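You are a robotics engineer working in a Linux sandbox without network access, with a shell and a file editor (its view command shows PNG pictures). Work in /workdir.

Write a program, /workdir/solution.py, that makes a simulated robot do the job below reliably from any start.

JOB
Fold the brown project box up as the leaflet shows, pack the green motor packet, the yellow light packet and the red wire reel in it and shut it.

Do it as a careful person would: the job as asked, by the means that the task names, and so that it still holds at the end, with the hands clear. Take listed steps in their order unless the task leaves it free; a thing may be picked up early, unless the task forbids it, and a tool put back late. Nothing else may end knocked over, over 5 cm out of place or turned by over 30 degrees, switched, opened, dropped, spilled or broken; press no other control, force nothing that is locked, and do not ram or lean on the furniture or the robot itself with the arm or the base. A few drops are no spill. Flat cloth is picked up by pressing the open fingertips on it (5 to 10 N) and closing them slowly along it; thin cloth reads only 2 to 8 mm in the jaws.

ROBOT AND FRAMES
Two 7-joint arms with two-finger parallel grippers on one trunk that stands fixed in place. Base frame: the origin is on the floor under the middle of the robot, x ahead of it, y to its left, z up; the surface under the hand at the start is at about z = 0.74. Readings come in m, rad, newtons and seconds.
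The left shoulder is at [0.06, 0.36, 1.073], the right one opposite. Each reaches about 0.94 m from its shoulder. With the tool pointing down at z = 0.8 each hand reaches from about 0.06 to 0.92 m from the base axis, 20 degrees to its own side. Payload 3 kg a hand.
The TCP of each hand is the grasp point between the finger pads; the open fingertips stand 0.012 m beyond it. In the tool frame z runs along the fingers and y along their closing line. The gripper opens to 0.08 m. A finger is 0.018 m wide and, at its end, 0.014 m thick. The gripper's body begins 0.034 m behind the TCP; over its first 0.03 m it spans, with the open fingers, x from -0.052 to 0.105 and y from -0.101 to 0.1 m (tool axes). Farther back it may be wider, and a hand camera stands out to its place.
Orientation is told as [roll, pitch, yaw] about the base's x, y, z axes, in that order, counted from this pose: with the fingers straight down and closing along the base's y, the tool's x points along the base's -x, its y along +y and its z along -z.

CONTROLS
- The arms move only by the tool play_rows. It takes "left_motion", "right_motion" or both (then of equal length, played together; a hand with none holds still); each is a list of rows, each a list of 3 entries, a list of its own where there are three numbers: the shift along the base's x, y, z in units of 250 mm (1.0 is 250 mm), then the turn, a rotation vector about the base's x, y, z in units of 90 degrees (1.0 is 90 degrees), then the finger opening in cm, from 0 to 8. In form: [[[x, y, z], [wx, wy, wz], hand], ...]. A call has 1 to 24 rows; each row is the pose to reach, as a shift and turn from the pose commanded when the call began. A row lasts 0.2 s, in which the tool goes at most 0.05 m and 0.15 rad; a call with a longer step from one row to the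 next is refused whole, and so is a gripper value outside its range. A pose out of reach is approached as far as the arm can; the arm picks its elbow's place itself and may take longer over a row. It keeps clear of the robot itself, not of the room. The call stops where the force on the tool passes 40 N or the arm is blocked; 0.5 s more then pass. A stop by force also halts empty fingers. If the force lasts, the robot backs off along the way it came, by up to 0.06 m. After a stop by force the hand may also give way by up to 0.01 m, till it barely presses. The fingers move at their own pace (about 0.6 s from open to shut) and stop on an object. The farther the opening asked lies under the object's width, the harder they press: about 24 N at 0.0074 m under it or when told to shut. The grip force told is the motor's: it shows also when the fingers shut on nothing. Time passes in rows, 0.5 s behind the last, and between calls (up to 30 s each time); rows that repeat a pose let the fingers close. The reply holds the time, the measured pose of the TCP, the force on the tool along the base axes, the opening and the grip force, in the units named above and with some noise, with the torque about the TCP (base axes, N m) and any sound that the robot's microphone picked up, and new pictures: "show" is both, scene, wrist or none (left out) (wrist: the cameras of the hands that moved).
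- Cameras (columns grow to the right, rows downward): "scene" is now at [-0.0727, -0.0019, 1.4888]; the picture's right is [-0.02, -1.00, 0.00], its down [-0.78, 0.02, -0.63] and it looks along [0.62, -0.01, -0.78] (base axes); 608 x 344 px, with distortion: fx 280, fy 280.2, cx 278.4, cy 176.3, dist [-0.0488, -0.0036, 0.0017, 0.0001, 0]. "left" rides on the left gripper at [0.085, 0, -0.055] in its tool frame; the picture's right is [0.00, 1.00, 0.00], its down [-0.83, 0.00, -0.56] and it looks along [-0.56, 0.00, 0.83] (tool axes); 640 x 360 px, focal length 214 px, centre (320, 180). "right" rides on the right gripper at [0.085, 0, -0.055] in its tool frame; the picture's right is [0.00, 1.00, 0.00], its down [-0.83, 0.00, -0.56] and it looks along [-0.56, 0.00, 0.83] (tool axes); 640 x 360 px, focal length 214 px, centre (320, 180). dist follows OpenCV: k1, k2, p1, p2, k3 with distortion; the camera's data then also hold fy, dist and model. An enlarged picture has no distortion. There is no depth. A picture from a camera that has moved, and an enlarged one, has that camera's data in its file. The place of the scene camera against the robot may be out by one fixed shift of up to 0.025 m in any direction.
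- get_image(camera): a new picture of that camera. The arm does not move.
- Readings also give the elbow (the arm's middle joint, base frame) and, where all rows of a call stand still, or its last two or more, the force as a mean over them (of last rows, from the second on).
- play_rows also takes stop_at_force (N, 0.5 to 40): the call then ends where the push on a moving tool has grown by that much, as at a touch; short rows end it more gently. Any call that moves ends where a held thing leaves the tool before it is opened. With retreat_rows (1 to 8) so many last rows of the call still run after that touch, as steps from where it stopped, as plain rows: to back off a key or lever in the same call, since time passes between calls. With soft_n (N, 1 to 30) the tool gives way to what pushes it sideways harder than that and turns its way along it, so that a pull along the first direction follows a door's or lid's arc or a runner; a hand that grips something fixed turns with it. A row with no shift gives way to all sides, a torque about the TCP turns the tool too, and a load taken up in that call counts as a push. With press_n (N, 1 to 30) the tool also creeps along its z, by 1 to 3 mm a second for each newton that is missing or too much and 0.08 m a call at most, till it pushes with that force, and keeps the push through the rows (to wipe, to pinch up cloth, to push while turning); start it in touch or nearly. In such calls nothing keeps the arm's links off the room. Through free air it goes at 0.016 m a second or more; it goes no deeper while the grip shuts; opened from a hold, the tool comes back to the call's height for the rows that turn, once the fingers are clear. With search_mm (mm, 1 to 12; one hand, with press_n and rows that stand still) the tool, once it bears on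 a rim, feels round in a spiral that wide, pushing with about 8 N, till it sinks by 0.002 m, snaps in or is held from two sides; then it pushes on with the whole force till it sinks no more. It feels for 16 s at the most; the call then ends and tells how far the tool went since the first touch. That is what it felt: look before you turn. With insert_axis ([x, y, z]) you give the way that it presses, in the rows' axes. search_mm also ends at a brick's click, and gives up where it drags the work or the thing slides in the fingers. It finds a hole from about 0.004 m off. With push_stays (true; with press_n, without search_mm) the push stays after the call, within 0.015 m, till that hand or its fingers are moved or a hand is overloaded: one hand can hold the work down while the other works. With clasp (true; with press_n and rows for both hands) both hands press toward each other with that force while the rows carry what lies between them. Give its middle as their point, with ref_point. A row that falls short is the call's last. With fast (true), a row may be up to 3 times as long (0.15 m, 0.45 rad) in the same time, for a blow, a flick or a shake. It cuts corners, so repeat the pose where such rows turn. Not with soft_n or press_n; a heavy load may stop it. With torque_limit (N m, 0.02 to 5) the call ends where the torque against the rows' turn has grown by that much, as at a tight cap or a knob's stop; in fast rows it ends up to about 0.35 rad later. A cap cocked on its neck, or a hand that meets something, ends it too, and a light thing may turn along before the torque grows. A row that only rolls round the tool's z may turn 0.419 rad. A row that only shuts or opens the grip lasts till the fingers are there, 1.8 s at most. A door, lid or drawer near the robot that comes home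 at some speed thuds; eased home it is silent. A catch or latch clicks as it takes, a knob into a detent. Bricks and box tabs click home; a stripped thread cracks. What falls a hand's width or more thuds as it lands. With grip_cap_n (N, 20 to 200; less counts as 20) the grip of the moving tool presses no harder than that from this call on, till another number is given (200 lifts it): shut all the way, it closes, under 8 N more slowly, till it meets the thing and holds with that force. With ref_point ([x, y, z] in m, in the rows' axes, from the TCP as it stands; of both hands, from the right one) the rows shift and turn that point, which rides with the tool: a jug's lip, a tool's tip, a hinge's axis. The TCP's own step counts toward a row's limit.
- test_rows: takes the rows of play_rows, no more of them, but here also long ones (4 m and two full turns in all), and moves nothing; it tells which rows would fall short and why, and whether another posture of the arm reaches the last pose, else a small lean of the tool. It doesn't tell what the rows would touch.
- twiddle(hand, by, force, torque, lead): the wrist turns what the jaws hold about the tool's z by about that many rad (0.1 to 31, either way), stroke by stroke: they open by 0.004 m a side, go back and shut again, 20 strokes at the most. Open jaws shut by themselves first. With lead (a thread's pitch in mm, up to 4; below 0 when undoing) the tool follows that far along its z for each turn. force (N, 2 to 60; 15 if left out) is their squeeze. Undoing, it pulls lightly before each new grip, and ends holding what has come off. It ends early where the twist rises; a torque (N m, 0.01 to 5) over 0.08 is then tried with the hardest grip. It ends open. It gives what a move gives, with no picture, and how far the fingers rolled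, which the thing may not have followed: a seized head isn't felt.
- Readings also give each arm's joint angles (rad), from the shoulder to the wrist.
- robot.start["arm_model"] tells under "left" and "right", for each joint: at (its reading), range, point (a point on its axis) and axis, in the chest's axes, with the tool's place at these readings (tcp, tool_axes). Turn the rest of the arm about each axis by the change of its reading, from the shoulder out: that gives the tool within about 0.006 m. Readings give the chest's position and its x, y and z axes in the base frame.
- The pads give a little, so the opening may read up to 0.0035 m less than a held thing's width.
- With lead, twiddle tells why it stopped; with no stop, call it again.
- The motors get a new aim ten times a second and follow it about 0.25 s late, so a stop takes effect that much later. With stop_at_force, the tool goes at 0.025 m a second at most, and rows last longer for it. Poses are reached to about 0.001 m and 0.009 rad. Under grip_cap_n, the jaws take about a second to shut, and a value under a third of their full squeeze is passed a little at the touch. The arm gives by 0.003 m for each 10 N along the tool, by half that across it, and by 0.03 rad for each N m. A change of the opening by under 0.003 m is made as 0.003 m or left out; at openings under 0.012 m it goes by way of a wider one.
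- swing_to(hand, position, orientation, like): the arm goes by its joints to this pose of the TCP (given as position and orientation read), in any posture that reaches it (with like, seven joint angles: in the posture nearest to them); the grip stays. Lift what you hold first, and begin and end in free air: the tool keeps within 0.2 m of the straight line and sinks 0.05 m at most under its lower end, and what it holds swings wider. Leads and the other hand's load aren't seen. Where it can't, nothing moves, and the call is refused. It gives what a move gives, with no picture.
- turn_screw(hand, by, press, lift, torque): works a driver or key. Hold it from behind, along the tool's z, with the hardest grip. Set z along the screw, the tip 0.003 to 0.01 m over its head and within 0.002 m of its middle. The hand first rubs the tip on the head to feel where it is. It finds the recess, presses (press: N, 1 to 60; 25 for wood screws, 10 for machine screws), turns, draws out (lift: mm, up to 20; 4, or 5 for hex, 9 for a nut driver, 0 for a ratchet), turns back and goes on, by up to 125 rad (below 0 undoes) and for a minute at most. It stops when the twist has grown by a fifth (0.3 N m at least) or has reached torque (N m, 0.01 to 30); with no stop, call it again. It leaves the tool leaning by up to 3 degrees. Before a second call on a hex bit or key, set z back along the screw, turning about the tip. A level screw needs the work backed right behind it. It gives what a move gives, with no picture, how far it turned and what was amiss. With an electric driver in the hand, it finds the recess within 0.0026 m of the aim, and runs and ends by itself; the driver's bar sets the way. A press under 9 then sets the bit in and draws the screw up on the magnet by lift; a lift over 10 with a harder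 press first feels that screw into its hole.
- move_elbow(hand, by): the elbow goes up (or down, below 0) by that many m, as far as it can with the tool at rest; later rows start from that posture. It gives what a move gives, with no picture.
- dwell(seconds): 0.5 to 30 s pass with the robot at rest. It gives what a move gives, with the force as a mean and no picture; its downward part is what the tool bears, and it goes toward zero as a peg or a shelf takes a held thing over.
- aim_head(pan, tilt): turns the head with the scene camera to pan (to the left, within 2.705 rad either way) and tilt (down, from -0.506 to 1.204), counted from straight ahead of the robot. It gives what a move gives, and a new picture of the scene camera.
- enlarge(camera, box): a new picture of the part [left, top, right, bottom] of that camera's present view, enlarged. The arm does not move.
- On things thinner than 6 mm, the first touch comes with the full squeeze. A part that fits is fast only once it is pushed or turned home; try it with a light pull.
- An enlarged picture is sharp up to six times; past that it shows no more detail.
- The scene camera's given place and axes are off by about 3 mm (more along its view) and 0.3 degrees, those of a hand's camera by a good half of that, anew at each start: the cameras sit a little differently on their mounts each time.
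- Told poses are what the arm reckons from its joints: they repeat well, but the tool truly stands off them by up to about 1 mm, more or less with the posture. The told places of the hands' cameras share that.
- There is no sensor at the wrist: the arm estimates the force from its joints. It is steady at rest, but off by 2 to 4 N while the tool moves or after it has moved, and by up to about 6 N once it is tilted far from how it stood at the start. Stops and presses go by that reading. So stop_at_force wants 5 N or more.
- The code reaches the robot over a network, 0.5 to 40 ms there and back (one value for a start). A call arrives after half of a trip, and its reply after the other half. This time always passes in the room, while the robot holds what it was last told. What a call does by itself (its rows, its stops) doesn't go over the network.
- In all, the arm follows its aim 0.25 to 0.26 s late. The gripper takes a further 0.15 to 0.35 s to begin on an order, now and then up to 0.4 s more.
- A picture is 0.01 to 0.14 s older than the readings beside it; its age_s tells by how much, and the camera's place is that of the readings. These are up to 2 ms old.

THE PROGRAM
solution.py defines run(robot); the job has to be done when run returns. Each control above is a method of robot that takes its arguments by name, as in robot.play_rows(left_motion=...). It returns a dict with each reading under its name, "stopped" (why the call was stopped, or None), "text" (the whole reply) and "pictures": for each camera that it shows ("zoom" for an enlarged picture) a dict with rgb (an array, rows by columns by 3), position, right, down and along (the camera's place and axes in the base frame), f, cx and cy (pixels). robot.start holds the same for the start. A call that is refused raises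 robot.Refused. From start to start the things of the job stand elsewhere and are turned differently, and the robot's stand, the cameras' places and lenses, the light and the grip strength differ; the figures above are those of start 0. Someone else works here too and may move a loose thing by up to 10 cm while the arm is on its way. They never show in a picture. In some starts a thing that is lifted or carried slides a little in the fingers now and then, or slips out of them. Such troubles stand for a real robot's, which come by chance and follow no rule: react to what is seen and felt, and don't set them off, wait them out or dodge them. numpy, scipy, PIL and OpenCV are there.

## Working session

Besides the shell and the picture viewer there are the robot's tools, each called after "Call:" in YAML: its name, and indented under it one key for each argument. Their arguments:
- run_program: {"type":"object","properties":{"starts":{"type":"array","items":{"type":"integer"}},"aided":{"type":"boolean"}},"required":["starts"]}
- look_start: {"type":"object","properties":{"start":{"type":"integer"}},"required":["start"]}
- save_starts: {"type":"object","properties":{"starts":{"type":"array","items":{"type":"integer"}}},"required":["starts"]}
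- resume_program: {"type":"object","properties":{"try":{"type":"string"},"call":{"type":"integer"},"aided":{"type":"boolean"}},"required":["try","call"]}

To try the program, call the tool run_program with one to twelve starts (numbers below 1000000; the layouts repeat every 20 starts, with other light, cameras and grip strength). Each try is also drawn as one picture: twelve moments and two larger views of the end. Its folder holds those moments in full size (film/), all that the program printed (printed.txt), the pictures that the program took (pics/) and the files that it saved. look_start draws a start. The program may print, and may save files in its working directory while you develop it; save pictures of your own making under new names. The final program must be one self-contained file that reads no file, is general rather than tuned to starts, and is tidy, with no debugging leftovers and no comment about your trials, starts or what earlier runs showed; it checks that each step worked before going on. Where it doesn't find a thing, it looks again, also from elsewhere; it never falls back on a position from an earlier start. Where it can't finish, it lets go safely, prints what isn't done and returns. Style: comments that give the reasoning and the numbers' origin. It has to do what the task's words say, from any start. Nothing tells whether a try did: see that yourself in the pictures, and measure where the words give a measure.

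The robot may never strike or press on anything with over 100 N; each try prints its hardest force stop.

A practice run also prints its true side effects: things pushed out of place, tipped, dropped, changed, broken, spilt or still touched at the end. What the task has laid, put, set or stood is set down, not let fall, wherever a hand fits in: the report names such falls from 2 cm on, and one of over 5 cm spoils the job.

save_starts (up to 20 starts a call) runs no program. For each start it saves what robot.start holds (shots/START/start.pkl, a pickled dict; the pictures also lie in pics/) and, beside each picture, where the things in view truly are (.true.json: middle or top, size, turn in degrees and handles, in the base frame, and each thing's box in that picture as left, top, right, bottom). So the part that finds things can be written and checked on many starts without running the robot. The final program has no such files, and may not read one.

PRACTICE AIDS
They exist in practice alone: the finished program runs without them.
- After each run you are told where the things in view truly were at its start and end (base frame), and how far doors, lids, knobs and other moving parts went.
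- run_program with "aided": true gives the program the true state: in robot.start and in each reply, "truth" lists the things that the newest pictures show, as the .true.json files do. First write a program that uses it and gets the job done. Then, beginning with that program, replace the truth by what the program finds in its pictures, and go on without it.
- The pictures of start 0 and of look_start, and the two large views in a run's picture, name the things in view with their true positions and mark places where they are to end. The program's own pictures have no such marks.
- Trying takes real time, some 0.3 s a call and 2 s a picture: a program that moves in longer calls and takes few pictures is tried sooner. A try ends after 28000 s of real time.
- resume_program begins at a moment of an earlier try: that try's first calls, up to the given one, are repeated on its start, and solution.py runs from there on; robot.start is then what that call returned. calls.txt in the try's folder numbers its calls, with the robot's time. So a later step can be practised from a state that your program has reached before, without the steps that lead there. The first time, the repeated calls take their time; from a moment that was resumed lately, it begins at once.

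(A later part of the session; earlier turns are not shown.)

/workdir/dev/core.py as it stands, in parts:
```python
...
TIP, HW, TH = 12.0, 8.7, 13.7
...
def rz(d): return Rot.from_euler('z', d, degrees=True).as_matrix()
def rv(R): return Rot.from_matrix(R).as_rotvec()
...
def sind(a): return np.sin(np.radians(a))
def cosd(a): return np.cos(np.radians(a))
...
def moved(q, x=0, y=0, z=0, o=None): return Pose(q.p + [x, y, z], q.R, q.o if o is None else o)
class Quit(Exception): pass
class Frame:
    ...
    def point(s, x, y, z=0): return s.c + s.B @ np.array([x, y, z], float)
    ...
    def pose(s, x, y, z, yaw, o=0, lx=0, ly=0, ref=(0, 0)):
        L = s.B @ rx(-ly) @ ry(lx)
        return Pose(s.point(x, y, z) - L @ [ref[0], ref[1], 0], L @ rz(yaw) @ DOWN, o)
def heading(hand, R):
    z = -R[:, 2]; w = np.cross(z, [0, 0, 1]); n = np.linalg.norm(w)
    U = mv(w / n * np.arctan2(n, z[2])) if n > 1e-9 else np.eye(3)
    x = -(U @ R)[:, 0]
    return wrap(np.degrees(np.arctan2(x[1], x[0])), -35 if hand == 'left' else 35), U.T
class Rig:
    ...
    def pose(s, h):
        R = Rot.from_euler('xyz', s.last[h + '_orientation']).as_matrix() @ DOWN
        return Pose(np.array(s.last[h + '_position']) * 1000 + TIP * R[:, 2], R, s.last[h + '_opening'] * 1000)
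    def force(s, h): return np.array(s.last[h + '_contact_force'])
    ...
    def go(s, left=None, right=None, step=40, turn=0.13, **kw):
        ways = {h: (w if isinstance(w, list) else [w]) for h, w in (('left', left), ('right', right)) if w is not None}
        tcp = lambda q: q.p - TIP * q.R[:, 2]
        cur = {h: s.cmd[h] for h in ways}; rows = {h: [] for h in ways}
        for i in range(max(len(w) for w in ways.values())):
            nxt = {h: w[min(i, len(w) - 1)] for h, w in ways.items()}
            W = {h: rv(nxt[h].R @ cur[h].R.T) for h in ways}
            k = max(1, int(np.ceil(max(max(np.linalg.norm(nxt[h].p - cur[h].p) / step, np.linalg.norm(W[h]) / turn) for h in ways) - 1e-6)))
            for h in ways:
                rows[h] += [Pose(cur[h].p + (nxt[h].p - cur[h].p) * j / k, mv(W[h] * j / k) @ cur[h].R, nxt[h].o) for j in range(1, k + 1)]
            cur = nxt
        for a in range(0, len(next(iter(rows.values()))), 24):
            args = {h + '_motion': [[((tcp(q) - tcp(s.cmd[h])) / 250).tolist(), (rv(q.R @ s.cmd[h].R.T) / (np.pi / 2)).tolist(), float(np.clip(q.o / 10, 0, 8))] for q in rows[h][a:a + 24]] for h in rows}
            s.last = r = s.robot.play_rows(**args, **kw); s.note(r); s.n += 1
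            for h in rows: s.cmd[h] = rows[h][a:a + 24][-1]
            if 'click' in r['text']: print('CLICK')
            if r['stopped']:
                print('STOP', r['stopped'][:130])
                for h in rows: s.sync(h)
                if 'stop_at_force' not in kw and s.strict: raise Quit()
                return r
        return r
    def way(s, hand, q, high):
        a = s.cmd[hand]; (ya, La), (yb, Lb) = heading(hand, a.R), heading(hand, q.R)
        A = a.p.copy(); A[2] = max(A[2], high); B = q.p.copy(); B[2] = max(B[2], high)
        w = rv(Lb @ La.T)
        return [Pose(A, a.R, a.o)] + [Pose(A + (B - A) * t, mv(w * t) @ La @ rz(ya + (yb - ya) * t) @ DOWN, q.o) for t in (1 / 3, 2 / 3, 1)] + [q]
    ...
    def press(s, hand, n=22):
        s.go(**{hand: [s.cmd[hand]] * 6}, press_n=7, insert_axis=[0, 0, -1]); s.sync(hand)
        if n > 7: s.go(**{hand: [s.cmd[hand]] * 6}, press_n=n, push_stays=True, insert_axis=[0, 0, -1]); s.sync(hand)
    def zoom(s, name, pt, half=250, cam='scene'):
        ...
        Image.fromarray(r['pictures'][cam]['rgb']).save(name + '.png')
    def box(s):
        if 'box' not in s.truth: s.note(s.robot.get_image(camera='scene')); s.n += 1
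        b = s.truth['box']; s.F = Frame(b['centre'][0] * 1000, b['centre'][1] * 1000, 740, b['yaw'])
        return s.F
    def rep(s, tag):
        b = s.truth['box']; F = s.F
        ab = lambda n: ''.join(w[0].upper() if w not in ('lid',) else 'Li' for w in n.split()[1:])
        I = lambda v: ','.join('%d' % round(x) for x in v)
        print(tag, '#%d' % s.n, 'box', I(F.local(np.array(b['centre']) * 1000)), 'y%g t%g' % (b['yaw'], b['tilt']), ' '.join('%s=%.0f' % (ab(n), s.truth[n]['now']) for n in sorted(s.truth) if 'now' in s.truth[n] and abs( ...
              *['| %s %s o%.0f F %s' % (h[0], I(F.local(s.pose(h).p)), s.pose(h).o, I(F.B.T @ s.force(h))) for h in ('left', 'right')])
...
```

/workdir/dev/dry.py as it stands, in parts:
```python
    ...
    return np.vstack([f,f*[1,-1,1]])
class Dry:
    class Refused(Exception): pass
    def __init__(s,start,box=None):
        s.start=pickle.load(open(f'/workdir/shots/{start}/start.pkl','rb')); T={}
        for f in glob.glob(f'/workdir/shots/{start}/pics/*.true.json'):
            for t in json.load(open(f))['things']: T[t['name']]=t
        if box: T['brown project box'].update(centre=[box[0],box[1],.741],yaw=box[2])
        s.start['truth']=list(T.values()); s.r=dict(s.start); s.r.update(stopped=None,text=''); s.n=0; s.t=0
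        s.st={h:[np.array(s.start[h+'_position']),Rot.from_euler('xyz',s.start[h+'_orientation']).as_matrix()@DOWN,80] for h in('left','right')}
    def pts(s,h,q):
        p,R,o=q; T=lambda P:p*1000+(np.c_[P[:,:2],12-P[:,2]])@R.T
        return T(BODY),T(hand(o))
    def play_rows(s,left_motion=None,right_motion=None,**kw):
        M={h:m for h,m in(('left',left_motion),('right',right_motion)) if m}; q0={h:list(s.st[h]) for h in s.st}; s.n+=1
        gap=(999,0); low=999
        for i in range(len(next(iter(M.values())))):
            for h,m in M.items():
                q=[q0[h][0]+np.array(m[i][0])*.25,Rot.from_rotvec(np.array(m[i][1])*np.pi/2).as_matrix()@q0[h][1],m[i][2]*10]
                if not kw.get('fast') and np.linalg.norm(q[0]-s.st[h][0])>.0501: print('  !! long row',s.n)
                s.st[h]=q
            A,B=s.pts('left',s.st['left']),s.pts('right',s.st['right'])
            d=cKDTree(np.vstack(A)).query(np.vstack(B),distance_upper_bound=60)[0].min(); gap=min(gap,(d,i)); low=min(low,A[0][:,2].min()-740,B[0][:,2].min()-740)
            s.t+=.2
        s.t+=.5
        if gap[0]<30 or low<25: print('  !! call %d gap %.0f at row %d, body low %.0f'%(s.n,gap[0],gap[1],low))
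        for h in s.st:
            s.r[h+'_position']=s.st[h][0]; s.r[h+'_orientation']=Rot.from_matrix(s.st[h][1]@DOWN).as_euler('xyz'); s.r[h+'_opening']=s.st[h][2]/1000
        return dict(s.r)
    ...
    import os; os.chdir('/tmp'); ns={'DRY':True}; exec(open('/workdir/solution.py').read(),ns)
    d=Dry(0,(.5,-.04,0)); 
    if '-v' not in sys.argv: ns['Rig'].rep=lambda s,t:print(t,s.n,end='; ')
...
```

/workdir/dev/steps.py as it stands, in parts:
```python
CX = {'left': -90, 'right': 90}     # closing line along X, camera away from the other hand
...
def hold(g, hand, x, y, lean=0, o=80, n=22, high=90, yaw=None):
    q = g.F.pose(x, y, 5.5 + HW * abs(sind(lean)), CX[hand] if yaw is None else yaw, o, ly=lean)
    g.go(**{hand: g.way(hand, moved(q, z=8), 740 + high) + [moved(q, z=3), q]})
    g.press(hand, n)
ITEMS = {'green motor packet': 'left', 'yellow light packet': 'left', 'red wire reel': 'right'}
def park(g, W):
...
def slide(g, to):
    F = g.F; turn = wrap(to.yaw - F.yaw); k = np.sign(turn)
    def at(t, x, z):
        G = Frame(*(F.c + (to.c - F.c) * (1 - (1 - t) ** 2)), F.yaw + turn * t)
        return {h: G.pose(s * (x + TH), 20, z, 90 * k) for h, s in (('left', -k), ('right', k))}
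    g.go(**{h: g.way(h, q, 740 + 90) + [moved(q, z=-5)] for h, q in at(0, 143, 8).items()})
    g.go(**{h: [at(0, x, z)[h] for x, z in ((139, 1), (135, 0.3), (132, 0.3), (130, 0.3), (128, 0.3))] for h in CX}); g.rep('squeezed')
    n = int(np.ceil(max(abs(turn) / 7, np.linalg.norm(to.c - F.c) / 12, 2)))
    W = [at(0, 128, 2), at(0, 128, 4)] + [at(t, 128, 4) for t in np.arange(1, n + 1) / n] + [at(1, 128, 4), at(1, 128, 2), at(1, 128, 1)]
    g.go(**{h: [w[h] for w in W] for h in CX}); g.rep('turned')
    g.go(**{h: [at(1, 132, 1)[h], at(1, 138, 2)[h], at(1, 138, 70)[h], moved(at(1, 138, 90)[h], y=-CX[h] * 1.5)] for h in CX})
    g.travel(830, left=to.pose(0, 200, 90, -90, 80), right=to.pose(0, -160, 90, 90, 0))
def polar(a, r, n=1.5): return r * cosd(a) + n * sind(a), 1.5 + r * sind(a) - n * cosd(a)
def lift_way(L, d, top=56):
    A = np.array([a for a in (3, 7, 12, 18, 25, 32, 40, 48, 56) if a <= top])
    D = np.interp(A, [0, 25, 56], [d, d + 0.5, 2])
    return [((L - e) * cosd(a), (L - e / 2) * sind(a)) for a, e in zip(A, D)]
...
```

```bash
cd /workdir
python3 - <<'EOF'
s=open('dev/dry.py').read()
s=s.replace("class Dry:",'''def fk(m,q):
    R=np.eye(3); t=np.zeros(3); P=[]; A=[]
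    for p,a,d in zip(np.array(m['point']),np.array(m['axis']),np.array(q)-m['at']):
        P.append(R@p+t); A.append(R@a); Q=Rot.from_rotvec(a*d).as_matrix(); t=t+R@(p-Q@p); R=R@Q
    z=np.array([0,0,1.073])
    return R@m['tcp']+t+z,R@np.array(m['tool_axes']).T,np.array(P)+z,np.array(A)
def ik(m,q,p,R):
    lo,hi=np.array(m['range']).T
    for it in range(12):
        p1,R1,P,A=fk(m,q); e=np.r_[p-p1,Rot.from_matrix(R@R1.T).as_rotvec()]
        if np.abs(e).max()<2e-4: break
        J=np.vstack([np.cross(A,p1-P).T,A.T]); q=np.clip(q+J.T@np.linalg.solve(J@J.T+1e-5*np.eye(6),e),lo,hi)
    return q,np.abs(e).max(),min((q-lo).min(),(hi-q).min()),int(np.argmin(np.minimum(q-lo,hi-q)))+1
def caps(m,q,h):
    _,_,P,A=fk(m,q); P=P*1000; s=A[5]*(1 if h=='right' else -1); W=P[5]; f=(W-P[3])/np.linalg.norm(W-P[3]); C=[]
    for a,b,r in((W+85*s,W+85*s-130*f,42),(W+50*s,W-20*s,52),(P[3],W-200*f,65),(W-200*f,W+85*s-130*f,45)):
        C+=[np.r_[a+(b-a)*t,r] for t in np.linspace(0,1,6)]
    return np.array(C)
class Dry:''')
s=s.replace("    def pts(s,h,q):","        s.m=s.start['arm_model']; s.q={h:np.array(s.m[h]['at']) for h in s.m}\n    def pts(s,h,q):")
s=s.replace("gap=(999,0); low=999","gap=(999,0); low=999; ag=(999,0); lim=(9,'')")
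s=s.replace("                s.st[h]=q\n","                s.st[h]=q; s.q[h],e,mg,j=ik(s.m[h],s.q[h],q[0],q[1]); lim=min(lim,(mg-(e>.002),h+str(j)))\n")
s=s.replace("            s.t+=.2\n","""            CA,CB=caps(s.m['left'],s.q['left'],'left'),caps(s.m['right'],s.q['right'],'right')
            d=min((np.linalg.norm(CA[:,None,:3]-CB[None,:,:3],axis=2)-CA[:,3:]-CB[:,3]).min(),(cKDTree(B[0]).query(CA[:,:3])[0]-CA[:,3]).min(),(cKDTree(A[0]).query(CB[:,:3])[0]-CB[:,3]).min()); ag=min(ag,(d,i))
            s.t+=.2
""")
s=s.replace("if gap[0]<30 or low<25: print('  !! call %d gap %.0f at row %d, body low %.0f'%(s.n,gap[0],gap[1],low))","if gap[0]<30 or low<25 or ag[0]<40 or lim[0]<.1: print('\\n  !! call %d gap %.0f (row %d) arms %.0f (row %d) low %.0f limit %.2f %s'%(s.n,*gap,*ag,low,*lim))")
s=s.replace("d=Dry(0,(.5,-.04,0)); ","d=Dry(0,(float(os.environ.get('BX',.5)),float(os.environ.get('BY',-.04)),float(os.environ.get('BA',0))))")
open('dev/dry.py','w').write(s)
s=open('dev/core.py').read()
s=s.replace("-35 if hand == 'left' else 35","-80 if hand == 'left' else 80")
s=s.replace("            if r['stopped']:\n","""            if not r['stopped'] and 'press_n' not in kw:
                for h in rows:
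                    e = np.linalg.norm(s.pose(h).p - s.cmd[h].p)
                    if e > 14: print('SHORT', h, round(e), [l[:200] for l in r['text'].split('\\n')[:2]], r[h + '_joint angles']); raise Quit()
            if r['stopped']:
""")
open('dev/core.py','w').write(s)
s=open('dev/steps.py').read()
s=s.replace("20, z, 90 * k)","20, z, CX[h])").replace("k = np.sign(turn)","k = 1 if turn > 0 else -1")
a=s.index("def lift_way")
s=s[:a]+'''def lift_way(L, d, top=40):
    A = np.array([a for a in (3, 7, 12, 18, 25, 32, 40, 48, 56) if a <= top])
    return [((L - d) * cosd(a), (L - d / 2) * sind(a)) for a in A]
def raise_way(L, r):
    # let go, come again with the tip well under the edge, and follow the edge up until it slides on the finger
    return [(L + 1, 0.55 * L), (L + 4, 0.3 * L), (L + 3, 3), (L - 2, 3)] + [(L * cosd(a) - 2, L * sind(a) - 9) for a in (22, 35, 48, 62)] + [(0.25 * L, r - 1)]
def side(g, s, y=15, lean=15, d=6, last=150):
    P = lambda u, z: g.F.pose(s * (89 + u), y, z, 90, 0, ly=-lean, ref=(-s * TH, -HW))
    L = 42
    g.go(right=g.way('right', P(L + 8, 6), 740 + 62) + [P(L + 7, 2.5), P(L + 5, 0.7), P(L + 2, 0), P(L, 0), P(L - 2, 0), P(L - 4, 0), P(L - d, 0)]); g.rep('edge')
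    g.go(right=[P(*w) for w in lift_way(L, d) + raise_way(L, 32)] + [P(*polar(a, 32)) for a in np.linspace(90, last, 6)]); g.rep('over')
    g.go(right=[P(*polar(a, 32)) for a in (120, 95)] + [P(25, 34), P(35, 60)]); g.rep('back')
def ear(g, s, last=175):
    # the inner finger goes round the ear's hinge; the outer one stays outside the side wall
    def P(x, y, z, o): return g.F.pose(s * (x + o / 2), y, z, 90, o)        # x: the inner finger's pad
    g.go(right=g.way('right', P(135, -88, 26, 40), 740 + 62))
    g.go(right=[P(115, -88, 26, 40), P(100, -86, 26, 40), P(85, -82, 26, 50), P(72, -72, 26, 60), P(62, -58, 26, 70), P(60, -42, 26, 70)], step=12); g.rep('ear90')
    g.go(right=[P(62, -30, 26, 60), P(66, -25, 26, 40)] + [P(66, -25, 26, 30)] * 2, step=12); g.rep('ear130')
    for o in (20, 12, 6):
        g.go(right=[P(93 - o, -25, 26, o)] * 4); g.rep('pinch')
    g.go(right=[P(70, -25, 26, 40)] * 3 + [P(70, -25, 65, 40)]); g.rep('free')
'''
open('dev/steps.py','w').write(s)
EOF
cat > dev/t1.py <<'EOF'
def main(g):
    m = g.F.point(0, 44)
    W = Frame(m[0] - 60, m[1] - 44, 740, 0)
    park(g, W)
    slide(g, W)
    g.zoom('a0', W.point(0, 40)); g.box(); g.rep('slid')
    hold(g, 'left', 0, 112, lean=22)
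    g.zoom('a1', W.point(0, 40)); g.box(); g.rep('held')
    side(g, 1)
    side(g, -1)
    ear(g, 1)
    g.zoom('a2', W.point(0, 40)); g.rep('ear')
EOF
BX=.54 BY=0 BA=-74 dev/mk t1;  BX=.47 BY=0 BA=110 dev/mk t1
```

```text
squeezed 15; 
  !! call 16 gap 999 (row 0) arms 6 (row 12) low 47 limit 0.61 left4
turned 16; 
  !! call 17 gap 999 (row 0) arms 11 (row 0) low 47 limit 0.28 left4
slid 19; held 23; edge 24; over 25; back 26; 
  !! call 27 gap 43 (row 4) arms -40 (row 8) low 36 limit 0.73 right6
edge 27; 
  !! call 28 gap 53 (row 21) arms -35 (row 16) low 36 limit 0.83 right6
over 28; 
  !! call 29 gap 54 (row 0) arms -35 (row 3) low 36 limit 0.86 right6
back 29; 
  !! call 30 gap 999 (row 0) arms -36 (row 1) low 36 limit 0.57 right4
ear90 31; ear130 32; pinch 33; pinch 34; pinch 35; free 36; ear 37; 
time 81
squeezed 7; turned 8; 
  !! call 9 gap 999 (row 0) arms 94 (row 0) low 47 limit -1.00 right4

  !! call 10 gap 999 (row 0) arms 246 (row 2) low 136 limit -1.00 right4
slid 11; 
  !! call 12 gap 16 (row 18) arms 40 (row 19) low 36 limit -1.00 left7

  !! call 13 gap 38 (row 0) arms 49 (row 0) low 36 limit 0.00 left7

  !! call 14 gap 38 (row 0) arms 49 (row 0) low 36 limit 0.00 left7
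held 15; 
  !! call 16 gap 0 (row 4) arms -73 (row 13) low 36 limit 0.13 right4

  !! call 17 gap 57 (row 0) arms -31 (row 0) low 36 limit 0.73 right7
edge 17; 
  !! call 18 gap 53 (row 21) arms -47 (row 7) low 36 limit 0.64 right7
over 18; 
  !! call 19 gap 54 (row 0) arms -62 (row 3) low 36 limit 0.67 right7
back 19; 
  !! call 20 gap 43 (row 4) arms -62 (row 0) low 36 limit 0.24 right7
edge 20; 
  !! call 21 gap 53 (row 21) arms 4 (row 21) low 36 limit 0.25 right7
over 21; 
  !! call 22 gap 54 (row 0) arms 16 (row 0) low 36 limit 0.32 right7
back 22; 
  !! call 23 gap 999 (row 0) arms -23 (row 9) low 36 limit 0.33 right7

  !! call 24 gap 999 (row 0) arms -20 (row 10) low 36 limit 0.67 right7
ear90 24; 
  !! call 25 gap 999 (row 0) arms -28 (row 3) low 36 limit 0.65 right7
ear130 25; 
  !! call 26 gap 999 (row 0) arms -28 (row 0) low 36 limit 0.65 right7
pinch 26; 
  !! call 27 gap 999 (row 0) arms -27 (row 0) low 36 limit 0.66 right7
pinch 27; 
  !! call 28 gap 999 (row 0) arms -27 (row 0) low 36 limit 0.67 right7
pinch 28; 
  !! call 29 gap 999 (row 0) arms -50 (row 3) low 36 limit 0.67 right7
free 29; ear 30; 
time 70
```

```bash
cd /workdir; python3 - <<'EOF'
s=open('dev/core.py').read()
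s=s.replace("    def box(s):\n","    def box(s):\n        if 'DRY' in globals() and hasattr(s, 'F'): return s.F\n")
open('dev/core.py','w').write(s)
s=open('dev/steps.py').read()
s=s.replace("moved(at(1, 138, 90)[h], y=-CX[h] * 1.5)] for h in CX})","moved(at(1, 138, 90)[h], y=-CX[h] * 1.0)] for h in CX}); g.F = to")
open('dev/steps.py','w').write(s)
s=open('dev/dry.py').read()
s=s.replace("'\\n  !! call %d gap %.0f (row %d) arms %.0f (row %d) low %.0f limit %.2f %s'%(s.n,*gap,*ag,low,*lim))","'[!%d'%s.n+(' gap %.0f r%d'%gap)*(gap[0]<30)+(' arms %.0f r%d'%ag)*(ag[0]<40)+(' low %.0f'%low)*(low<25)+(' lim %.2f %s'%lim)*(lim[0]<.1)+']',end=' ')").replace("print('\\n  !!","print('  !!").replace("ag[0]<40 or lim[0]<.1: print(","ag[0]<40 or lim[0]<.1: gap=(float(gap[0]),gap[1]); ag=(float(ag[0]),ag[1]); low=float(low); lim=(float(lim[0]),lim[1]); print(")
open('dev/dry.py','w').write(s)
EOF
BX=.54 BY=0 BA=-74 dev/mk t1;  BX=.51 BY=0 BA=110 dev/mk t1
```

```text
squeezed 15; [!16 arms 6 r12] turned 16; [!17 arms 11 r0] slid 19; held 23; edge 24; over 25; back 26; edge 27; over 28; back 29; ear90 31; ear130 32; pinch 33; pinch 34; pinch 35; free 36; ear 37; 
time 79
squeezed 7; turned 8; [!9 lim 0.01 right4] [!10 lim 0.01 right4] slid 11; held 15; edge 16; over 17; back 18; edge 19; over 20; back 21; ear90 23; ear130 24; pinch 25; pinch 26; pinch 27; free 28; ear 29; 
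time 65
```

```bash
cd /workdir; python3 - <<'EOF'
s=open('dev/steps.py').read()
s=s.replace("return {h: G.pose(s * (x + TH), 20, z, CX[h]) for h, s in (('left', -k), ('right', k))}","return {h: G.pose(s * (x + TH), 25 + 10 * w, z, CX[h], ly=12 * w, ref=(0, HW * w)) for h, s, w in (('left', -k, 1), ('right', k, -1))}")
open('dev/steps.py','w').write(s)
EOF
BX=.51 BY=0 BA=110 dev/mk t1; BX=.54 BY=0 BA=-74 dev/mk t1
```

```text
[!6 lim 0.08 left7] [!7 lim 0.08 left7] squeezed 7; turned 8; [!9 lim 0.05 right4] [!10 lim 0.05 right4] slid 11; held 15; edge 16; over 17; back 18; edge 19; over 20; back 21; ear90 23; ear130 24; pinch 25; pinch 26; pinch 27; free 28; ear 29; 
time 65
squeezed 15; turned 16; slid 19; held 23; edge 24; over 25; back 26; edge 27; over 28; back 29; ear90 31; ear130 32; pinch 33; pinch 34; pinch 35; free 36; ear 37; 
time 79
```

Call:
run_program:
  starts: [0]
  aided: true

```text
start 0: the program ran to its end; ended at 86 s after 37 calls; force stops 0; side effects: hk box lid is still touched; picture: runs/025_start0/film.png
truly, at the start (base frame, m): brown project box middle [0.541, 0.001, 0.741], turned -74.0 degrees; green motor packet middle [0.624, 0.235, 0.75], turned -130.0 degrees; brown project box inside top [0.542, 0.002, 0.743], turned -74.0 degrees; yellow light packet middle [0.434, 0.17, 0.749], turned 28.0 degrees; red wire reel middle [0.583, -0.242, 0.75], turned 102.0 degrees; brown project box right back ear middle [0.646, -0.083, 0.741], turned to 0.0 degrees (shut 90.0, open 0.0); brown project box right side middle [0.571, -0.105, 0.741], turned to 0.0 degrees (shut 90.0, open 0.0); deck spacer middle [0.586, 0.52, 0.766], turned 90.0 degrees; brass thumb nut middle [0.526, 0.52, 0.754], turned 90.0 degrees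; brown project box right lid wing middle [0.716, -0.052, 0.741], turned to 0.0 degrees (shut 90.0, open 0.0); brown project box left back ear middle [0.585, 0.129, 0.741], turned to 0.0 degrees (shut 90.0, open 0.0); brown project box right front ear middle [0.494, -0.127, 0.741], turned to -0.0 degrees (shut 90.0, open 0.0); rover battery middle [0.466, 0.527, 0.755], turned -90.0 degrees; brown project box left lid wing middle [0.661, 0.14, 0.741], turned to 0.0 degrees (shut 90.0, open 0.0); brown project box left side middle [0.51, 0.108, 0.741], turned to 0.0 degrees (shut 90.0, open 0.0); deck spacer middle [0.586, 0.57, 0.766], turned 90.0 degrees
truly, at the end (base frame, m): brown project box middle [0.528, -0.032, 0.742], turned 1.0 degrees; green motor packet middle [0.644, 0.264, 0.75], turned -180.0 degrees; brown project box inside top [0.528, -0.03, 0.743], turned 1.0 degrees; yellow light packet middle [0.433, 0.274, 0.749], turned 0.0 degrees; red wire reel middle [0.584, -0.258, 0.75], turned 102.0 degrees; brown project box lid middle [0.526, 0.119, 0.741], turned to 0.1 degrees (shut 90.0, open 0.0); brown project box back wall middle [0.527, 0.046, 0.741], turned to -0.1 degrees (shut 90.0, open 0.0); brown project box right front ear middle [0.6, -0.081, 0.771], turned to 98.4 degrees (shut 90.0, open 0.0); brown project box right side middle [0.624, -0.031, 0.762], turned to 68.7 degrees (shut 90.0, open 0.0); brown project box right back ear middle [0.624, 0.046, 0.761], turned to -1.2 degrees (shut 90.0, open 0.0); brown project box lid flap middle [0.526, 0.188, 0.741], turned to 0.0 degrees (shut 90.0, open 0.0); brown project box right lid wing middle [0.626, 0.123, 0.742], turned to 0.3 degrees (shut 90.0, open 0.0); brown project box left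 lid wing middle [0.426, 0.121, 0.742], turned to 0.4 degrees (shut 90.0, open 0.0); brown project box left back ear middle [0.417, 0.045, 0.747], turned to 0.3 degrees (shut 90.0, open 0.0); brown project box front wall middle [0.528, -0.11, 0.742], turned to 0.0 degrees (shut 90.0, open 0.0); brown project box wall top middle [0.529, -0.135, 0.742], turned to -0.0 degrees (shut 90.0, open 0.0)
truly, parts that move: brown project box right back ear turns from 90 (shut) to 0 (open) degrees: 0 at the start, -1.6 to 0 on the way, -1.2 at the end; brown project box right side turns from 90 (shut) to 0 (open) degrees: 0 at the start, 0 to 137 on the way, 68.7 at the end; brown project box right lid wing turns from 90 (shut) to 0 (open) degrees: 0 at the start, 0 to 0.3 on the way, 0.3 at the end; brown project box left back ear turns from 90 (shut) to 0 (open) degrees: 0 at the start, 0 to 0.3 on the way, 0.3 at the end; brown project box right front ear turns from 90 (shut) to 0 (open) degrees: -0 at the start, -1.6 to 172 on the way, 98.4 at the end; brown project box left lid wing turns from 90 (shut) to 0 (open) degrees: 0 at the start, 0 to 0.4 on the way, 0.4 at the end; brown project box left side turns from 90 (shut) to 0 (open) degrees: 0 at the start, 0 to 14.1 on the way, 14.1 at the end; brown project box lid turns from 90 (shut) to 0 (open) degrees: -0 at the start, -0 to 0.1 on the way, 0.1 at the end
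squeezed #15 box 0,0,2 y-74 t0  | l -144,27,2 o0 F -8,0,3 | r 145,23,2 o0 F 6,-1,3
turned #16 box 27,-26,2 y0 t0  | l -39,-158,2 o0 F -4,-6,3 | r 43,119,5 o0 F 3,6,0
slid #19 box 0,0,2 y0 t0  | l 0,201,90 o80 F -2,0,-2 | r 0,-159,91 o0 F 0,1,0
held #23 box 0,0,2 y0 t0  | l 0,112,6 o80 F -8,4,23 | r 0,-159,91 o0 F -1,2,0
edge #24 box -1,-1,2 y0 t0 RS=3 | l 0,111,6 o80 F -7,4,20 | r 143,21,5 o0 F 11,1,1
over #25 box -1,-1,1 y-1 t0 RBE=-2 RFE=-2 RS=137 | l 0,111,6 o80 F -6,1,21 | r 77,24,26 o0 F 2,2,6
back #26 box -1,-1,2 y-1 t0 RS=68 | l 0,111,6 o80 F -6,1,22 | r 137,23,63 o0 F 0,1,-1
edge #27 box 2,0,2 y0 t0 RS=68 | l 2,112,6 o80 F -3,4,22 | r -143,22,3 o0 F -8,-2,2
over #28 box 6,0,2 y1 t0 LS=14 RS=68 | l 4,112,6 o80 F 0,4,22 | r -77,24,21 o0 F -1,2,1
back #29 box 6,0,2 y1 t0 LS=14 RS=68 | l 4,112,6 o80 F 1,1,21 | r -137,24,63 o0 F -1,1,0
ear90 #31 box 6,0,2 y1 t0 RFE=116 RS=75 | l 4,112,6 o80 F 1,1,21 | r 95,-42,27 o70 F -1,1,1
ear130 #32 box 6,0,2 y1 t0 RFE=146 RS=94 | l 4,112,6 o80 F 1,1,22 | r 81,-25,26 o28 F 2,1,1
pinch #33 box 5,0,2 y1 t0 RFE=155 RS=95 | l 4,112,6 o80 F 0,0,21 | r 83,-26,27 o20 F 2,1,2
pinch #34 box 5,0,2 y1 t0 RFE=168 RS=96 | l 4,112,6 o80 F 0,0,21 | r 87,-25,26 o12 F 2,0,1
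pinch #35 box 5,0,2 y1 t0 RFE=172 RS=91 | l 4,112,6 o80 F 0,0,21 | r 90,-25,27 o8 F 2,1,-1
free #36 box 5,0,2 y1 t0 RFE=99 RS=69 | l 4,112,6 o80 F 0,0,21 | r 89,-26,65 o40 F -1,0,0
ear #37 box 5,0,2 y1 t0 RFE=99 RS=69 | l 4,112,6 o80 F 0,0,21 | r 89,-26,65 o40 F -1,0,0
```

```bash
cd /workdir
python3 - <<'EOF'
s=open('dev/steps.py').read()
a=s.index("def raise_way")
s=s[:a]+'''def follow(g):
    # the blank goes with the hand that holds it
    hand, q0, F0 = g.anchor; q = g.pose(hand); a = np.degrees(rv(q.R @ q0.R.T)[2])
    c = q.p + rz(a) @ (F0.c - q0.p); g.F = Frame(c[0], c[1], F0.c[2], F0.yaw + a)
def anchor(g, hand): g.anchor = (hand, g.pose(hand), g.F)
def side(g, s, y=15, lean=15, d=6, last=152):
    P = lambda u, z: g.F.pose(s * (89 + u), y, z, 90, 0, ly=-lean, ref=(-s * TH, -HW))
    L = 42
    g.go(right=g.way('right', P(L + 8, 6), 740 + 62) + [P(L + 7, 2.5), P(L + 5, 0.7), P(L + 2, 0), P(L, 0), P(L - 2, 0), P(L - 4, 0), P(L - d, 0)]); g.rep('edge'); follow(g)
    g.go(right=[P(*w) for w in lift_way(L, d - 1) + [(L + 1, 23), (L + 5, 12), (L + 4, 5), (L - 2, 5), (L - 6, 5)]]); g.rep('again'); follow(g)
    g.go(right=[P(L * cosd(a) - 4, L * sind(a) - 9) for a in (25, 37, 50, 62)] + [P(8, 31)] + [P(*polar(a, 32)) for a in np.linspace(95, last, 5)]); g.rep('over'); follow(g)
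    g.go(right=[P(*polar(a, 32)) for a in (120, 95)] + [P(25, 34), P(35, 60)]); g.rep('back'); follow(g)
def ear(g, s, pinch=14):
    # the inner finger goes round the ear's hinge; the outer one stays outside the side wall
    def P(x, y, z, o): return g.F.pose(s * (x + o / 2), y, z, 90, o)        # x: the inner finger's pad
    g.go(right=g.way('right', P(135, -88, 26, 50), 740 + 70) + [P(110, -87, 26, 50), P(85, -82, 26, 50), P(72, -72, 26, 50), P(62, -58, 26, 50), P(60, -42, 26, 50), P(60, -26, 26, 50)])
    g.go(right=[P(93 - pinch, -25, 26, pinch)] * 5); g.rep('pinch')
    g.go(right=[P(70, -25, 26, 40)] * 3 + [P(70, -25, 70, 40)]); g.rep('free'); follow(g)
def roll_point(beta, r):
    h = np.array([-56.6 + 6.9 * sind(beta / 2), 44.5 + 6.9 * cosd(beta / 2)])
    return h + r * np.array([sind(beta), cosd(beta)]) + 1.5 * np.array([-cosd(beta), sind(beta)])
def front_up(g, d=6):
    P = lambda u, z, roll=0: g.F.pose(0, -56.6 - u, z, 0, 0, ly=-roll, ref=(0, TH))
    L = 88.4
    g.go(right=g.way('right', P(L + 8, 6), 740 + 70) + [P(L + 7, 2.5), P(L + 5, 0.7), P(L + 2, 0), P(L, 0), P(L - 2, 0), P(L - 4, 0), P(L - d, 0)]); g.rep('edge'); follow(g)
    g.go(right=[P((L - 5) * cosd(a), (L - 2.5) * sind(a)) for a in (2, 4, 7, 11, 15, 20, 26, 32, 38)]); g.rep('lifted')
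    g.go(right=[P(L - 5, 45, 5), P(L + 5, 28, 12), P(L + 5, 14, 18), P(L - 2, 14, 18), P(L - 6, 14, 18)]); g.rep('again'); follow(g)
    g.go(right=[P(L * cosd(a) - 7, L * sind(a) - 10, min(30, a)) for a in (22, 30, 40, 50, 62, 75)] + [P(0, 77, 30)]); g.rep('up')
    for b in (20, 40):
        y, z = roll_point(b, 28); g.go(right=P(-56.6 - y, z, 30 + b / 5), step=8); g.rep('roll%d' % b)
    g.go(right=[P(0, 78, 30), P(45, 75, 25), P(75, 65, 20)]); g.rep('off'); follow(g)
def front_roll(g, o=34):
    P = lambda y, z, roll=0, ref=TH: g.F.pose(0, y, z, 0, o, ly=-roll, ref=(0, o / 2 + ref))
    g.go(right=[P(-130, 58, 10), P(-100, 62, 10), P(-80, 72, 15), P(-58, 80, 20)], step=10); g.rep('up')
    g.go(right=[P(*roll_point(b, 34 - b / 20), 20) for b in (15, 30, 45)], step=8); g.rep('roll45')
    g.go(right=[P(*roll_point(b, 34 - b / 20), 20) for b in (60, 70)] + [P(-24, 46, 20, 0), P(-24, 41, 20, 0)], step=6); g.rep('roll100')
    g.zoom('b1', g.F.point(0, -20, 30), 150)
    g.go(left=[moved(g.cmd['left'], z=10), moved(g.cmd['left'], y=40, z=60), moved(g.cmd['left'], y=120, z=90)]); g.rep('unheld')
    g.go(right=[P(-25, 36, 10, 0), P(-25, 28, 0, 0), P(-25, 19, 0, 0)], step=5); g.rep('down')
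    for k in (22, 14, 4):
        g.go(right=[g.F.pose(0, -58.1 + max(k, 10) / 2, 19, 0, k)] * 4); g.rep('pinch')
    g.go(right=[g.F.pose(0, -53, 19, 0, 40)] * 4 + [g.F.pose(0, -53, 80, 0, 40)]); g.rep('free')
'''
s=s.replace("    g.press(hand, n)\n","    g.press(hand, n); anchor(g, hand)\n")
open('dev/steps.py','w').write(s)
EOF
cat > dev/t2.py <<'EOF'
def main(g):
    if 'DRY' in globals():
        hold(g, 'left', 0, 112, lean=22)
    anchor(g, 'left')
    side(g, -1)
    ear(g, -1); ear(g, 1)
    g.go(right=g.way('right', g.F.pose(0, -160, 70, 0), 810))
    hold(g, 'left', 0, 30, lean=20, high=40)
    g.zoom('a0', g.F.point(0, -20, 30), 180); g.box(); anchor(g, 'left'); g.rep('held')
    front_up(g)
    g.zoom('a1', g.F.point(0, -20, 30), 180)
    hold(g, 'left', 0, 72, lean=22, high=20); g.box(); anchor(g, 'left'); g.rep('held')
    front_roll(g)
    g.zoom('b2', g.F.point(0, -20, 30), 150); g.rep('end')
EOF
BX=.52 BY=-.034 dev/mk t2
```

```text
edge 5; again 6; [!7 arms 40 r7] over 7; [!8 arms 40 r0] back 8; [!9 arms 35 r11] [!10 arms 34 r0] pinch 10; [!11 arms 35 r4] free 11; [!12 arms 26 r17] [!13 arms 26 r0] pinch 13; [!14 arms 27 r0] free 14; [!15 arms 32 r0] held 19; [!20 arms 35 r12] edge 20; [!21 arms 29 r8] lifted 21; [!22 low 22] again 22; [!23 low 16] up 23; roll20 24; roll40 25; off 26; held 30; up 31; roll45 32; [!33 gap 17 r6 arms 15 r6] roll100 33; [!35 gap 13 r0 arms 13 r0] unheld 35; down 36; pinch 37; pinch 38; pinch 39; free 40; end 41; 
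time 76
```

```bash
cd /workdir; python3 - <<'EOF'
s=open('dev/dry.py').read()
s=s.replace("q=np.clip(q+J.T@np.linalg.solve(J@J.T+1e-5*np.eye(6),e),lo,hi)","Ji=J.T@np.linalg.inv(J@J.T+1e-5*np.eye(6)); q=np.clip(q+Ji@e+(it==0)*(np.eye(7)-Ji@J)@np.array([0,0,-.3*q[2],0,0,0,0]),lo,hi)")
open('dev/dry.py','w').write(s)
s=open('dev/steps.py').read()
s=s.replace("[P(*roll_point(b, 34 - b / 20), 20) for b in (60, 70)] + [P(-24, 46, 20, 0), P(-24, 41, 20, 0)]","[P(*roll_point(b, 34 - b / 20), 22) for b in (60, 70)] + [P(-25, 47, 22, 0), P(-25, 42, 22, 0)]")
open('dev/steps.py','w').write(s)
EOF
sed -i "s/0, 72, lean=22, high=20/0, 80, lean=28, high=20/" dev/t2.py; BX=.52 BY=-.034 dev/mk t2; cat runs/025_start0/calls.txt | sed -n 24,28p
```

```text
edge 5; again 6; [!7 arms 18 r9] over 7; [!8 arms 33 r0] back 8; [!9 arms 29 r11] [!10 arms 29 r0] pinch 10; [!11 arms 30 r0] free 11; [!12 arms -2 r17] [!13 arms -3 r0] pinch 13; [!14 arms -2 r0] free 14; [!15 arms 5 r0] [!16 arms 35 r3] [!17 arms 39 r0] [!18 arms 39 r0] held 19; [!20 arms 33 r12] edge 20; [!21 arms 25 r8] lifted 21; [!22 arms 37 r0 low 22] again 22; [!23 arms 29 r7 low 16] up 23; [!24 arms 29 r1] roll20 24; [!25 arms 30 r0] roll40 25; [!26 arms 29 r1] off 26; [!28 low 25] [!29 low 25] [!30 low 25] held 30; [!31 low 25] up 31; [!32 low 25] roll45 32; [!33 arms 17 r6 low 25] roll100 33; [!35 arms 15 r0] unheld 35; down 36; pinch 37; pinch 38; pinch 39; free 40; end 41; 
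time 76
24 54.1 s play_rows
25 59.0 s play_rows
26 60.3 s play_rows
27 64.8 s play_rows
28 69.7 s play_rows
```

Call:
resume_program:
  try: "025_start0"
  call: 26
  aided: true

```text
start 0: the program ran to its end; ended at 64 s after 3 calls; force stops 1, the hardest at 40 N; side effects: hk box lid is still touched; picture: runs/026_start0/film.png
truly, at the start (base frame, m): brown project box middle [0.541, 0.001, 0.741], turned -74.0 degrees; green motor packet middle [0.624, 0.235, 0.75], turned -130.0 degrees; brown project box inside top [0.542, 0.002, 0.743], turned -74.0 degrees; yellow light packet middle [0.434, 0.17, 0.749], turned 28.0 degrees; red wire reel middle [0.583, -0.242, 0.75], turned 102.0 degrees; brown project box right back ear middle [0.646, -0.083, 0.741], turned to 0.0 degrees (shut 90.0, open 0.0); brown project box right side middle [0.571, -0.105, 0.741], turned to 0.0 degrees (shut 90.0, open 0.0); deck spacer middle [0.586, 0.52, 0.766], turned 90.0 degrees; brass thumb nut middle [0.526, 0.52, 0.754], turned 90.0 degrees; brown project box right lid wing middle [0.716, -0.052, 0.741], turned to 0.0 degrees (shut 90.0, open 0.0); brown project box left back ear middle [0.585, 0.129, 0.741], turned to 0.0 degrees (shut 90.0, open 0.0); brown project box right front ear middle [0.494, -0.127, 0.741], turned to -0.0 degrees (shut 90.0, open 0.0); rover battery middle [0.466, 0.527, 0.755], turned -90.0 degrees; brown project box left lid wing middle [0.661, 0.14, 0.741], turned to 0.0 degrees (shut 90.0, open 0.0); brown project box left side middle [0.51, 0.108, 0.741], turned to 0.0 degrees (shut 90.0, open 0.0); deck spacer middle [0.586, 0.57, 0.766], turned 90.0 degrees
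truly, at the end (base frame, m): brown project box middle [0.527, -0.031, 0.742], turned 1.0 degrees; green motor packet middle [0.644, 0.264, 0.75], turned -180.0 degrees; brown project box inside top [0.527, -0.03, 0.743], turned 1.0 degrees; yellow light packet middle [0.433, 0.274, 0.749], turned 0.0 degrees; brown project box lid middle [0.526, 0.12, 0.741], turned to 0.1 degrees (shut 90.0, open 0.0); brown project box back wall middle [0.527, 0.047, 0.742], turned to -0.1 degrees (shut 90.0, open 0.0); brown project box left side middle [0.417, -0.033, 0.742], turned to -0.0 degrees (shut 90.0, open 0.0); brown project box left back ear middle [0.416, 0.045, 0.742], turned to 0.3 degrees (shut 90.0, open 0.0); brown project box lid flap middle [0.525, 0.188, 0.742], turned to 0.0 degrees (shut 90.0, open 0.0); brown project box left lid wing middle [0.426, 0.121, 0.742], turned to 0.3 degrees (shut 90.0, open 0.0); brown project box right back ear middle [0.624, 0.047, 0.761], turned to -1.2 degrees (shut 90.0, open 0.0); brown project box right lid wing middle [0.626, 0.123, 0.742], turned to 0.2 degrees (shut 90.0, open 0.0); brown project box left front ear middle [0.418, -0.113, 0.742], turned to 0.0 degrees (shut 90.0, open 0.0); brown project box right side middle [0.624, -0.03, 0.762], turned to 68.3 degrees (shut 90.0, open 0.0); brown project box front wall middle [0.528, -0.11, 0.742], turned to -0.0 degrees (shut 90.0, open 0.0); brown project box wall top middle [0.529, -0.134, 0.742], turned to 0.0 degrees (shut 90.0, open 0.0)
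truly, parts that move: brown project box right back ear turns from 90 (shut) to 0 (open) degrees: 0 at the start, -1.6 to 0 on the way, -1.2 at the end; brown project box right side turns from 90 (shut) to 0 (open) degrees: 0 at the start, 0 to 137 on the way, 68.3 at the end; brown project box right lid wing turns from 90 (shut) to 0 (open) degrees: 0 at the start, 0 to 0.2 on the way, 0.2 at the end; brown project box left back ear turns from 90 (shut) to 0 (open) degrees: 0 at the start, 0 to 0.3 on the way, 0.3 at the end; brown project box right front ear turns from 90 (shut) to 0 (open) degrees: -0 at the start, -1.6 to -0 on the way, -1.2 at the end; brown project box left lid wing turns from 90 (shut) to 0 (open) degrees: 0 at the start, 0 to 0.3 on the way, 0.3 at the end; brown project box left side turns from 90 (shut) to 0 (open) degrees: 0 at the start, 0 to 0.3 on the way, -0 at the end; brown project box lid turns from 90 (shut) to 0 (open) degrees: -0 at the start, -0 to 0.1 on the way, 0.1 at the end
STOP stopped in row 17 (right hand): the force on the tool passed its limit at 40 N (the readings are from after the stop); the command
quit #3 box 5,2,2 y1 t0 RS=68 | l -1,112,7 o80 F 1,2,1 | r -147,24,3 o10 F 0,0,1
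```

```bash
cd /workdir; cat > dev/t3.py <<'EOF'
def main(g):
    g.strict = False
    s = -1; L = 42
    P = lambda u, z: g.F.pose(s * (89 + u), 15, z, 90, 0, ly=-15, ref=(-s * TH, -HW))
    g.cmd['right'] = g.cmd['right']._replace(o=0)
    def show(t): print(t, 'err', np.round(g.pose('right').p - g.cmd['right'].p, 2), 'corner z %.2f' % (g.pose('right').p[2] - 740 - HW * sind(15)), 'F', g.force('right'), 'o %.1f' % g.pose('right').o)
    g.go(right=g.way('right', P(L + 14, 6), 740 + 62)); show('6')
    for z in (2.5, 1.5, 1, 0.5, 0, -0.5, -1):
        g.go(right=P(L + 14, z)); show(z)
    for u in (12, 10, 8, 6):
        r = g.go(right=P(L + u, -1)); show(u)
        if r['stopped']: print(r['text'][:700]); break
    g.go(right=P(L + 14, 60))
    r = g.go(right=[P(L + 14, 6), P(L + 13, 2.5), P(L + 11, 0.7), P(L + 8, 0), P(L + 6, 0), P(L + 4, 0)]); show('fast')
    if r['stopped']: print(r['text'][:700])
    g.go(right=P(L + 14, 10))
    r = g.go(right=P(L + 14, -3), stop_at_force=6, step=4); show('touch'); print(r['text'][:400])
EOF
dev/mk t3 n
```

```text
(no output)
```

Call:
resume_program:
  try: "025_start0"
  call: 26
  aided: true

```text
start 0: the program ran to its end; ended at 76 s after 16 calls; force stops 0; side effects: hk box lid is still touched; picture: runs/027_start0/film.png
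truly, at the start (base frame, m): brown project box middle [0.541, 0.001, 0.741], turned -74.0 degrees; green motor packet middle [0.624, 0.235, 0.75], turned -130.0 degrees; brown project box inside top [0.542, 0.002, 0.743], turned -74.0 degrees; yellow light packet middle [0.434, 0.17, 0.749], turned 28.0 degrees; red wire reel middle [0.583, -0.242, 0.75], turned 102.0 degrees; brown project box right back ear middle [0.646, -0.083, 0.741], turned to 0.0 degrees (shut 90.0, open 0.0); brown project box right side middle [0.571, -0.105, 0.741], turned to 0.0 degrees (shut 90.0, open 0.0); deck spacer middle [0.586, 0.52, 0.766], turned 90.0 degrees; brass thumb nut middle [0.526, 0.52, 0.754], turned 90.0 degrees; brown project box right lid wing middle [0.716, -0.052, 0.741], turned to 0.0 degrees (shut 90.0, open 0.0); brown project box left back ear middle [0.585, 0.129, 0.741], turned to 0.0 degrees (shut 90.0, open 0.0); brown project box right front ear middle [0.494, -0.127, 0.741], turned to -0.0 degrees (shut 90.0, open 0.0); rover battery middle [0.466, 0.527, 0.755], turned -90.0 degrees; brown project box left lid wing middle [0.661, 0.14, 0.741], turned to 0.0 degrees (shut 90.0, open 0.0); brown project box left side middle [0.51, 0.108, 0.741], turned to 0.0 degrees (shut 90.0, open 0.0); deck spacer middle [0.586, 0.57, 0.766], turned 90.0 degrees
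truly, at the end (base frame, m): brown project box middle [0.522, -0.033, 0.742], turned 0.0 degrees; green motor packet middle [0.644, 0.264, 0.75], turned -180.0 degrees; brown project box inside top [0.522, -0.031, 0.743], turned 0.0 degrees; yellow light packet middle [0.433, 0.274, 0.749], turned 0.0 degrees; red wire reel middle [0.584, -0.258, 0.75], turned 102.0 degrees; brown project box lid middle [0.523, 0.118, 0.741], turned to 0.1 degrees (shut 90.0, open 0.0); brown project box back wall middle [0.523, 0.045, 0.741], turned to -0.1 degrees (shut 90.0, open 0.0); brown project box left side middle [0.411, -0.032, 0.742], turned to 0.2 degrees (shut 90.0, open 0.0); brown project box left back ear middle [0.412, 0.046, 0.742], turned to 0.3 degrees (shut 90.0, open 0.0); brown project box lid flap middle [0.524, 0.187, 0.741], turned to 0.0 degrees (shut 90.0, open 0.0); brown project box right back ear middle [0.62, 0.044, 0.761], turned to -1.2 degrees (shut 90.0, open 0.0); brown project box right lid wing middle [0.623, 0.12, 0.742], turned to 0.2 degrees (shut 90.0, open 0.0); brown project box left lid wing middle [0.423, 0.122, 0.742], turned to 0.3 degrees (shut 90.0, open 0.0); brown project box left front ear middle [0.411, -0.112, 0.742], turned to 0.0 degrees (shut 90.0, open 0.0); brown project box right side middle [0.619, -0.034, 0.762], turned to 68.4 degrees (shut 90.0, open 0.0); brown project box front wall middle [0.521, -0.111, 0.742], turned to -0.0 degrees (shut 90.0, open 0.0)
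truly, parts that move: brown project box right back ear turns from 90 (shut) to 0 (open) degrees: 0 at the start, -1.2 to 0 on the way, -1.2 at the end; brown project box right side turns from 90 (shut) to 0 (open) degrees: 0 at the start, 0 to 68.5 on the way, 68.4 at the end; brown project box right lid wing turns from 90 (shut) to 0 (open) degrees: 0 at the start, 0 to 0.2 on the way, 0.2 at the end; brown project box left back ear turns from 90 (shut) to 0 (open) degrees: 0 at the start, 0 to 0.3 on the way, 0.3 at the end; brown project box right front ear turns from 90 (shut) to 0 (open) degrees: -0 at the start, -1.2 to -0 on the way, -1.2 at the end; brown project box left lid wing turns from 90 (shut) to 0 (open) degrees: 0 at the start, 0 to 0.3 on the way, 0.3 at the end; brown project box left side turns from 90 (shut) to 0 (open) degrees: 0 at the start, 0 to 0.2 on the way, 0.2 at the end; brown project box lid turns from 90 (shut) to 0 (open) degrees: 0.1 at the start, 0.1 to 0.1 on the way, 0.1 at the end
6 err [ 0.3  0.5 -0.1] corner z 5.95 F [0.2 0.5 0.1] o 0.0
2.5 err [-0.2  0.1  0.8] corner z 3.25 F [0.3 2.1 2.3] o 0.0
1.5 err [-0.   0.2  0.3] corner z 1.85 F [0.7 0.7 2.6] o 0.0
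1 err [ 0.6 -0.1 -0.1] corner z 0.94 F [0.8 0.  1.8] o 0.0
0.5 err [ 0.6 -0.   0.6] corner z 1.05 F [0.7 0.  1.8] o 0.0
0 err [ 0.2 -0.2  0.3] corner z 0.34 F [1.4 0.4 1.2] o 0.0
-0.5 err [-0.   0.2  0.8] corner z 0.34 F [ 0.1 -3.1  6.1] o 0.0
-1 err [-0.   0.2  1.3] corner z 0.34 F [ 1.4 -1.5  3.3] o 0.0
12 err [-0.6  0.4  1.2] corner z 0.24 F [-0.6 -0.4  4.5] o 0.0
10 err [-0.   0.3  1.2] corner z 0.25 F [-1.2  1.   3.4] o 0.0
8 err [-0.6  0.5  1.3] corner z 0.34 F [-2.9  2.3  3.8] o 0.0
6 err [0.2 0.5 1.3] corner z 0.34 F [-1.5  2.2  4.5] o 0.0
fast err [-0.1  0.6  0.4] corner z 0.44 F [-0.4 -0.9  0.3] o 0.0
STOP stopped in row 4 (right hand): the force on the tool changed by as much as was asked; the commanded pose now lies on the row's lin
touch err [0. 0. 0.] corner z 0.24 F [-0.6  1.2 -0.1] o 0.0
time_s: 76.1
left_position: [0.5232, 0.0834, 0.7571]
left_orientation: [0.002, -0.38, -1.581]
left_contact_force: [-6.4, 1.8, 22.0]
left_still pressing with: 22
left_ft_torque: [-0.05, 0.24, -0.02]
left_opening: 0.0801
left_grip_force: 0.0
left_joint angles: [-0.124, 0.681, 0.572, 2.304, 0.124, 0.12, -1.384]
left_elbow: [0.3159, 0.3469, 1.2751]
right_position: [0.3635, -0.01, 0.7541]
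right_orienta
```

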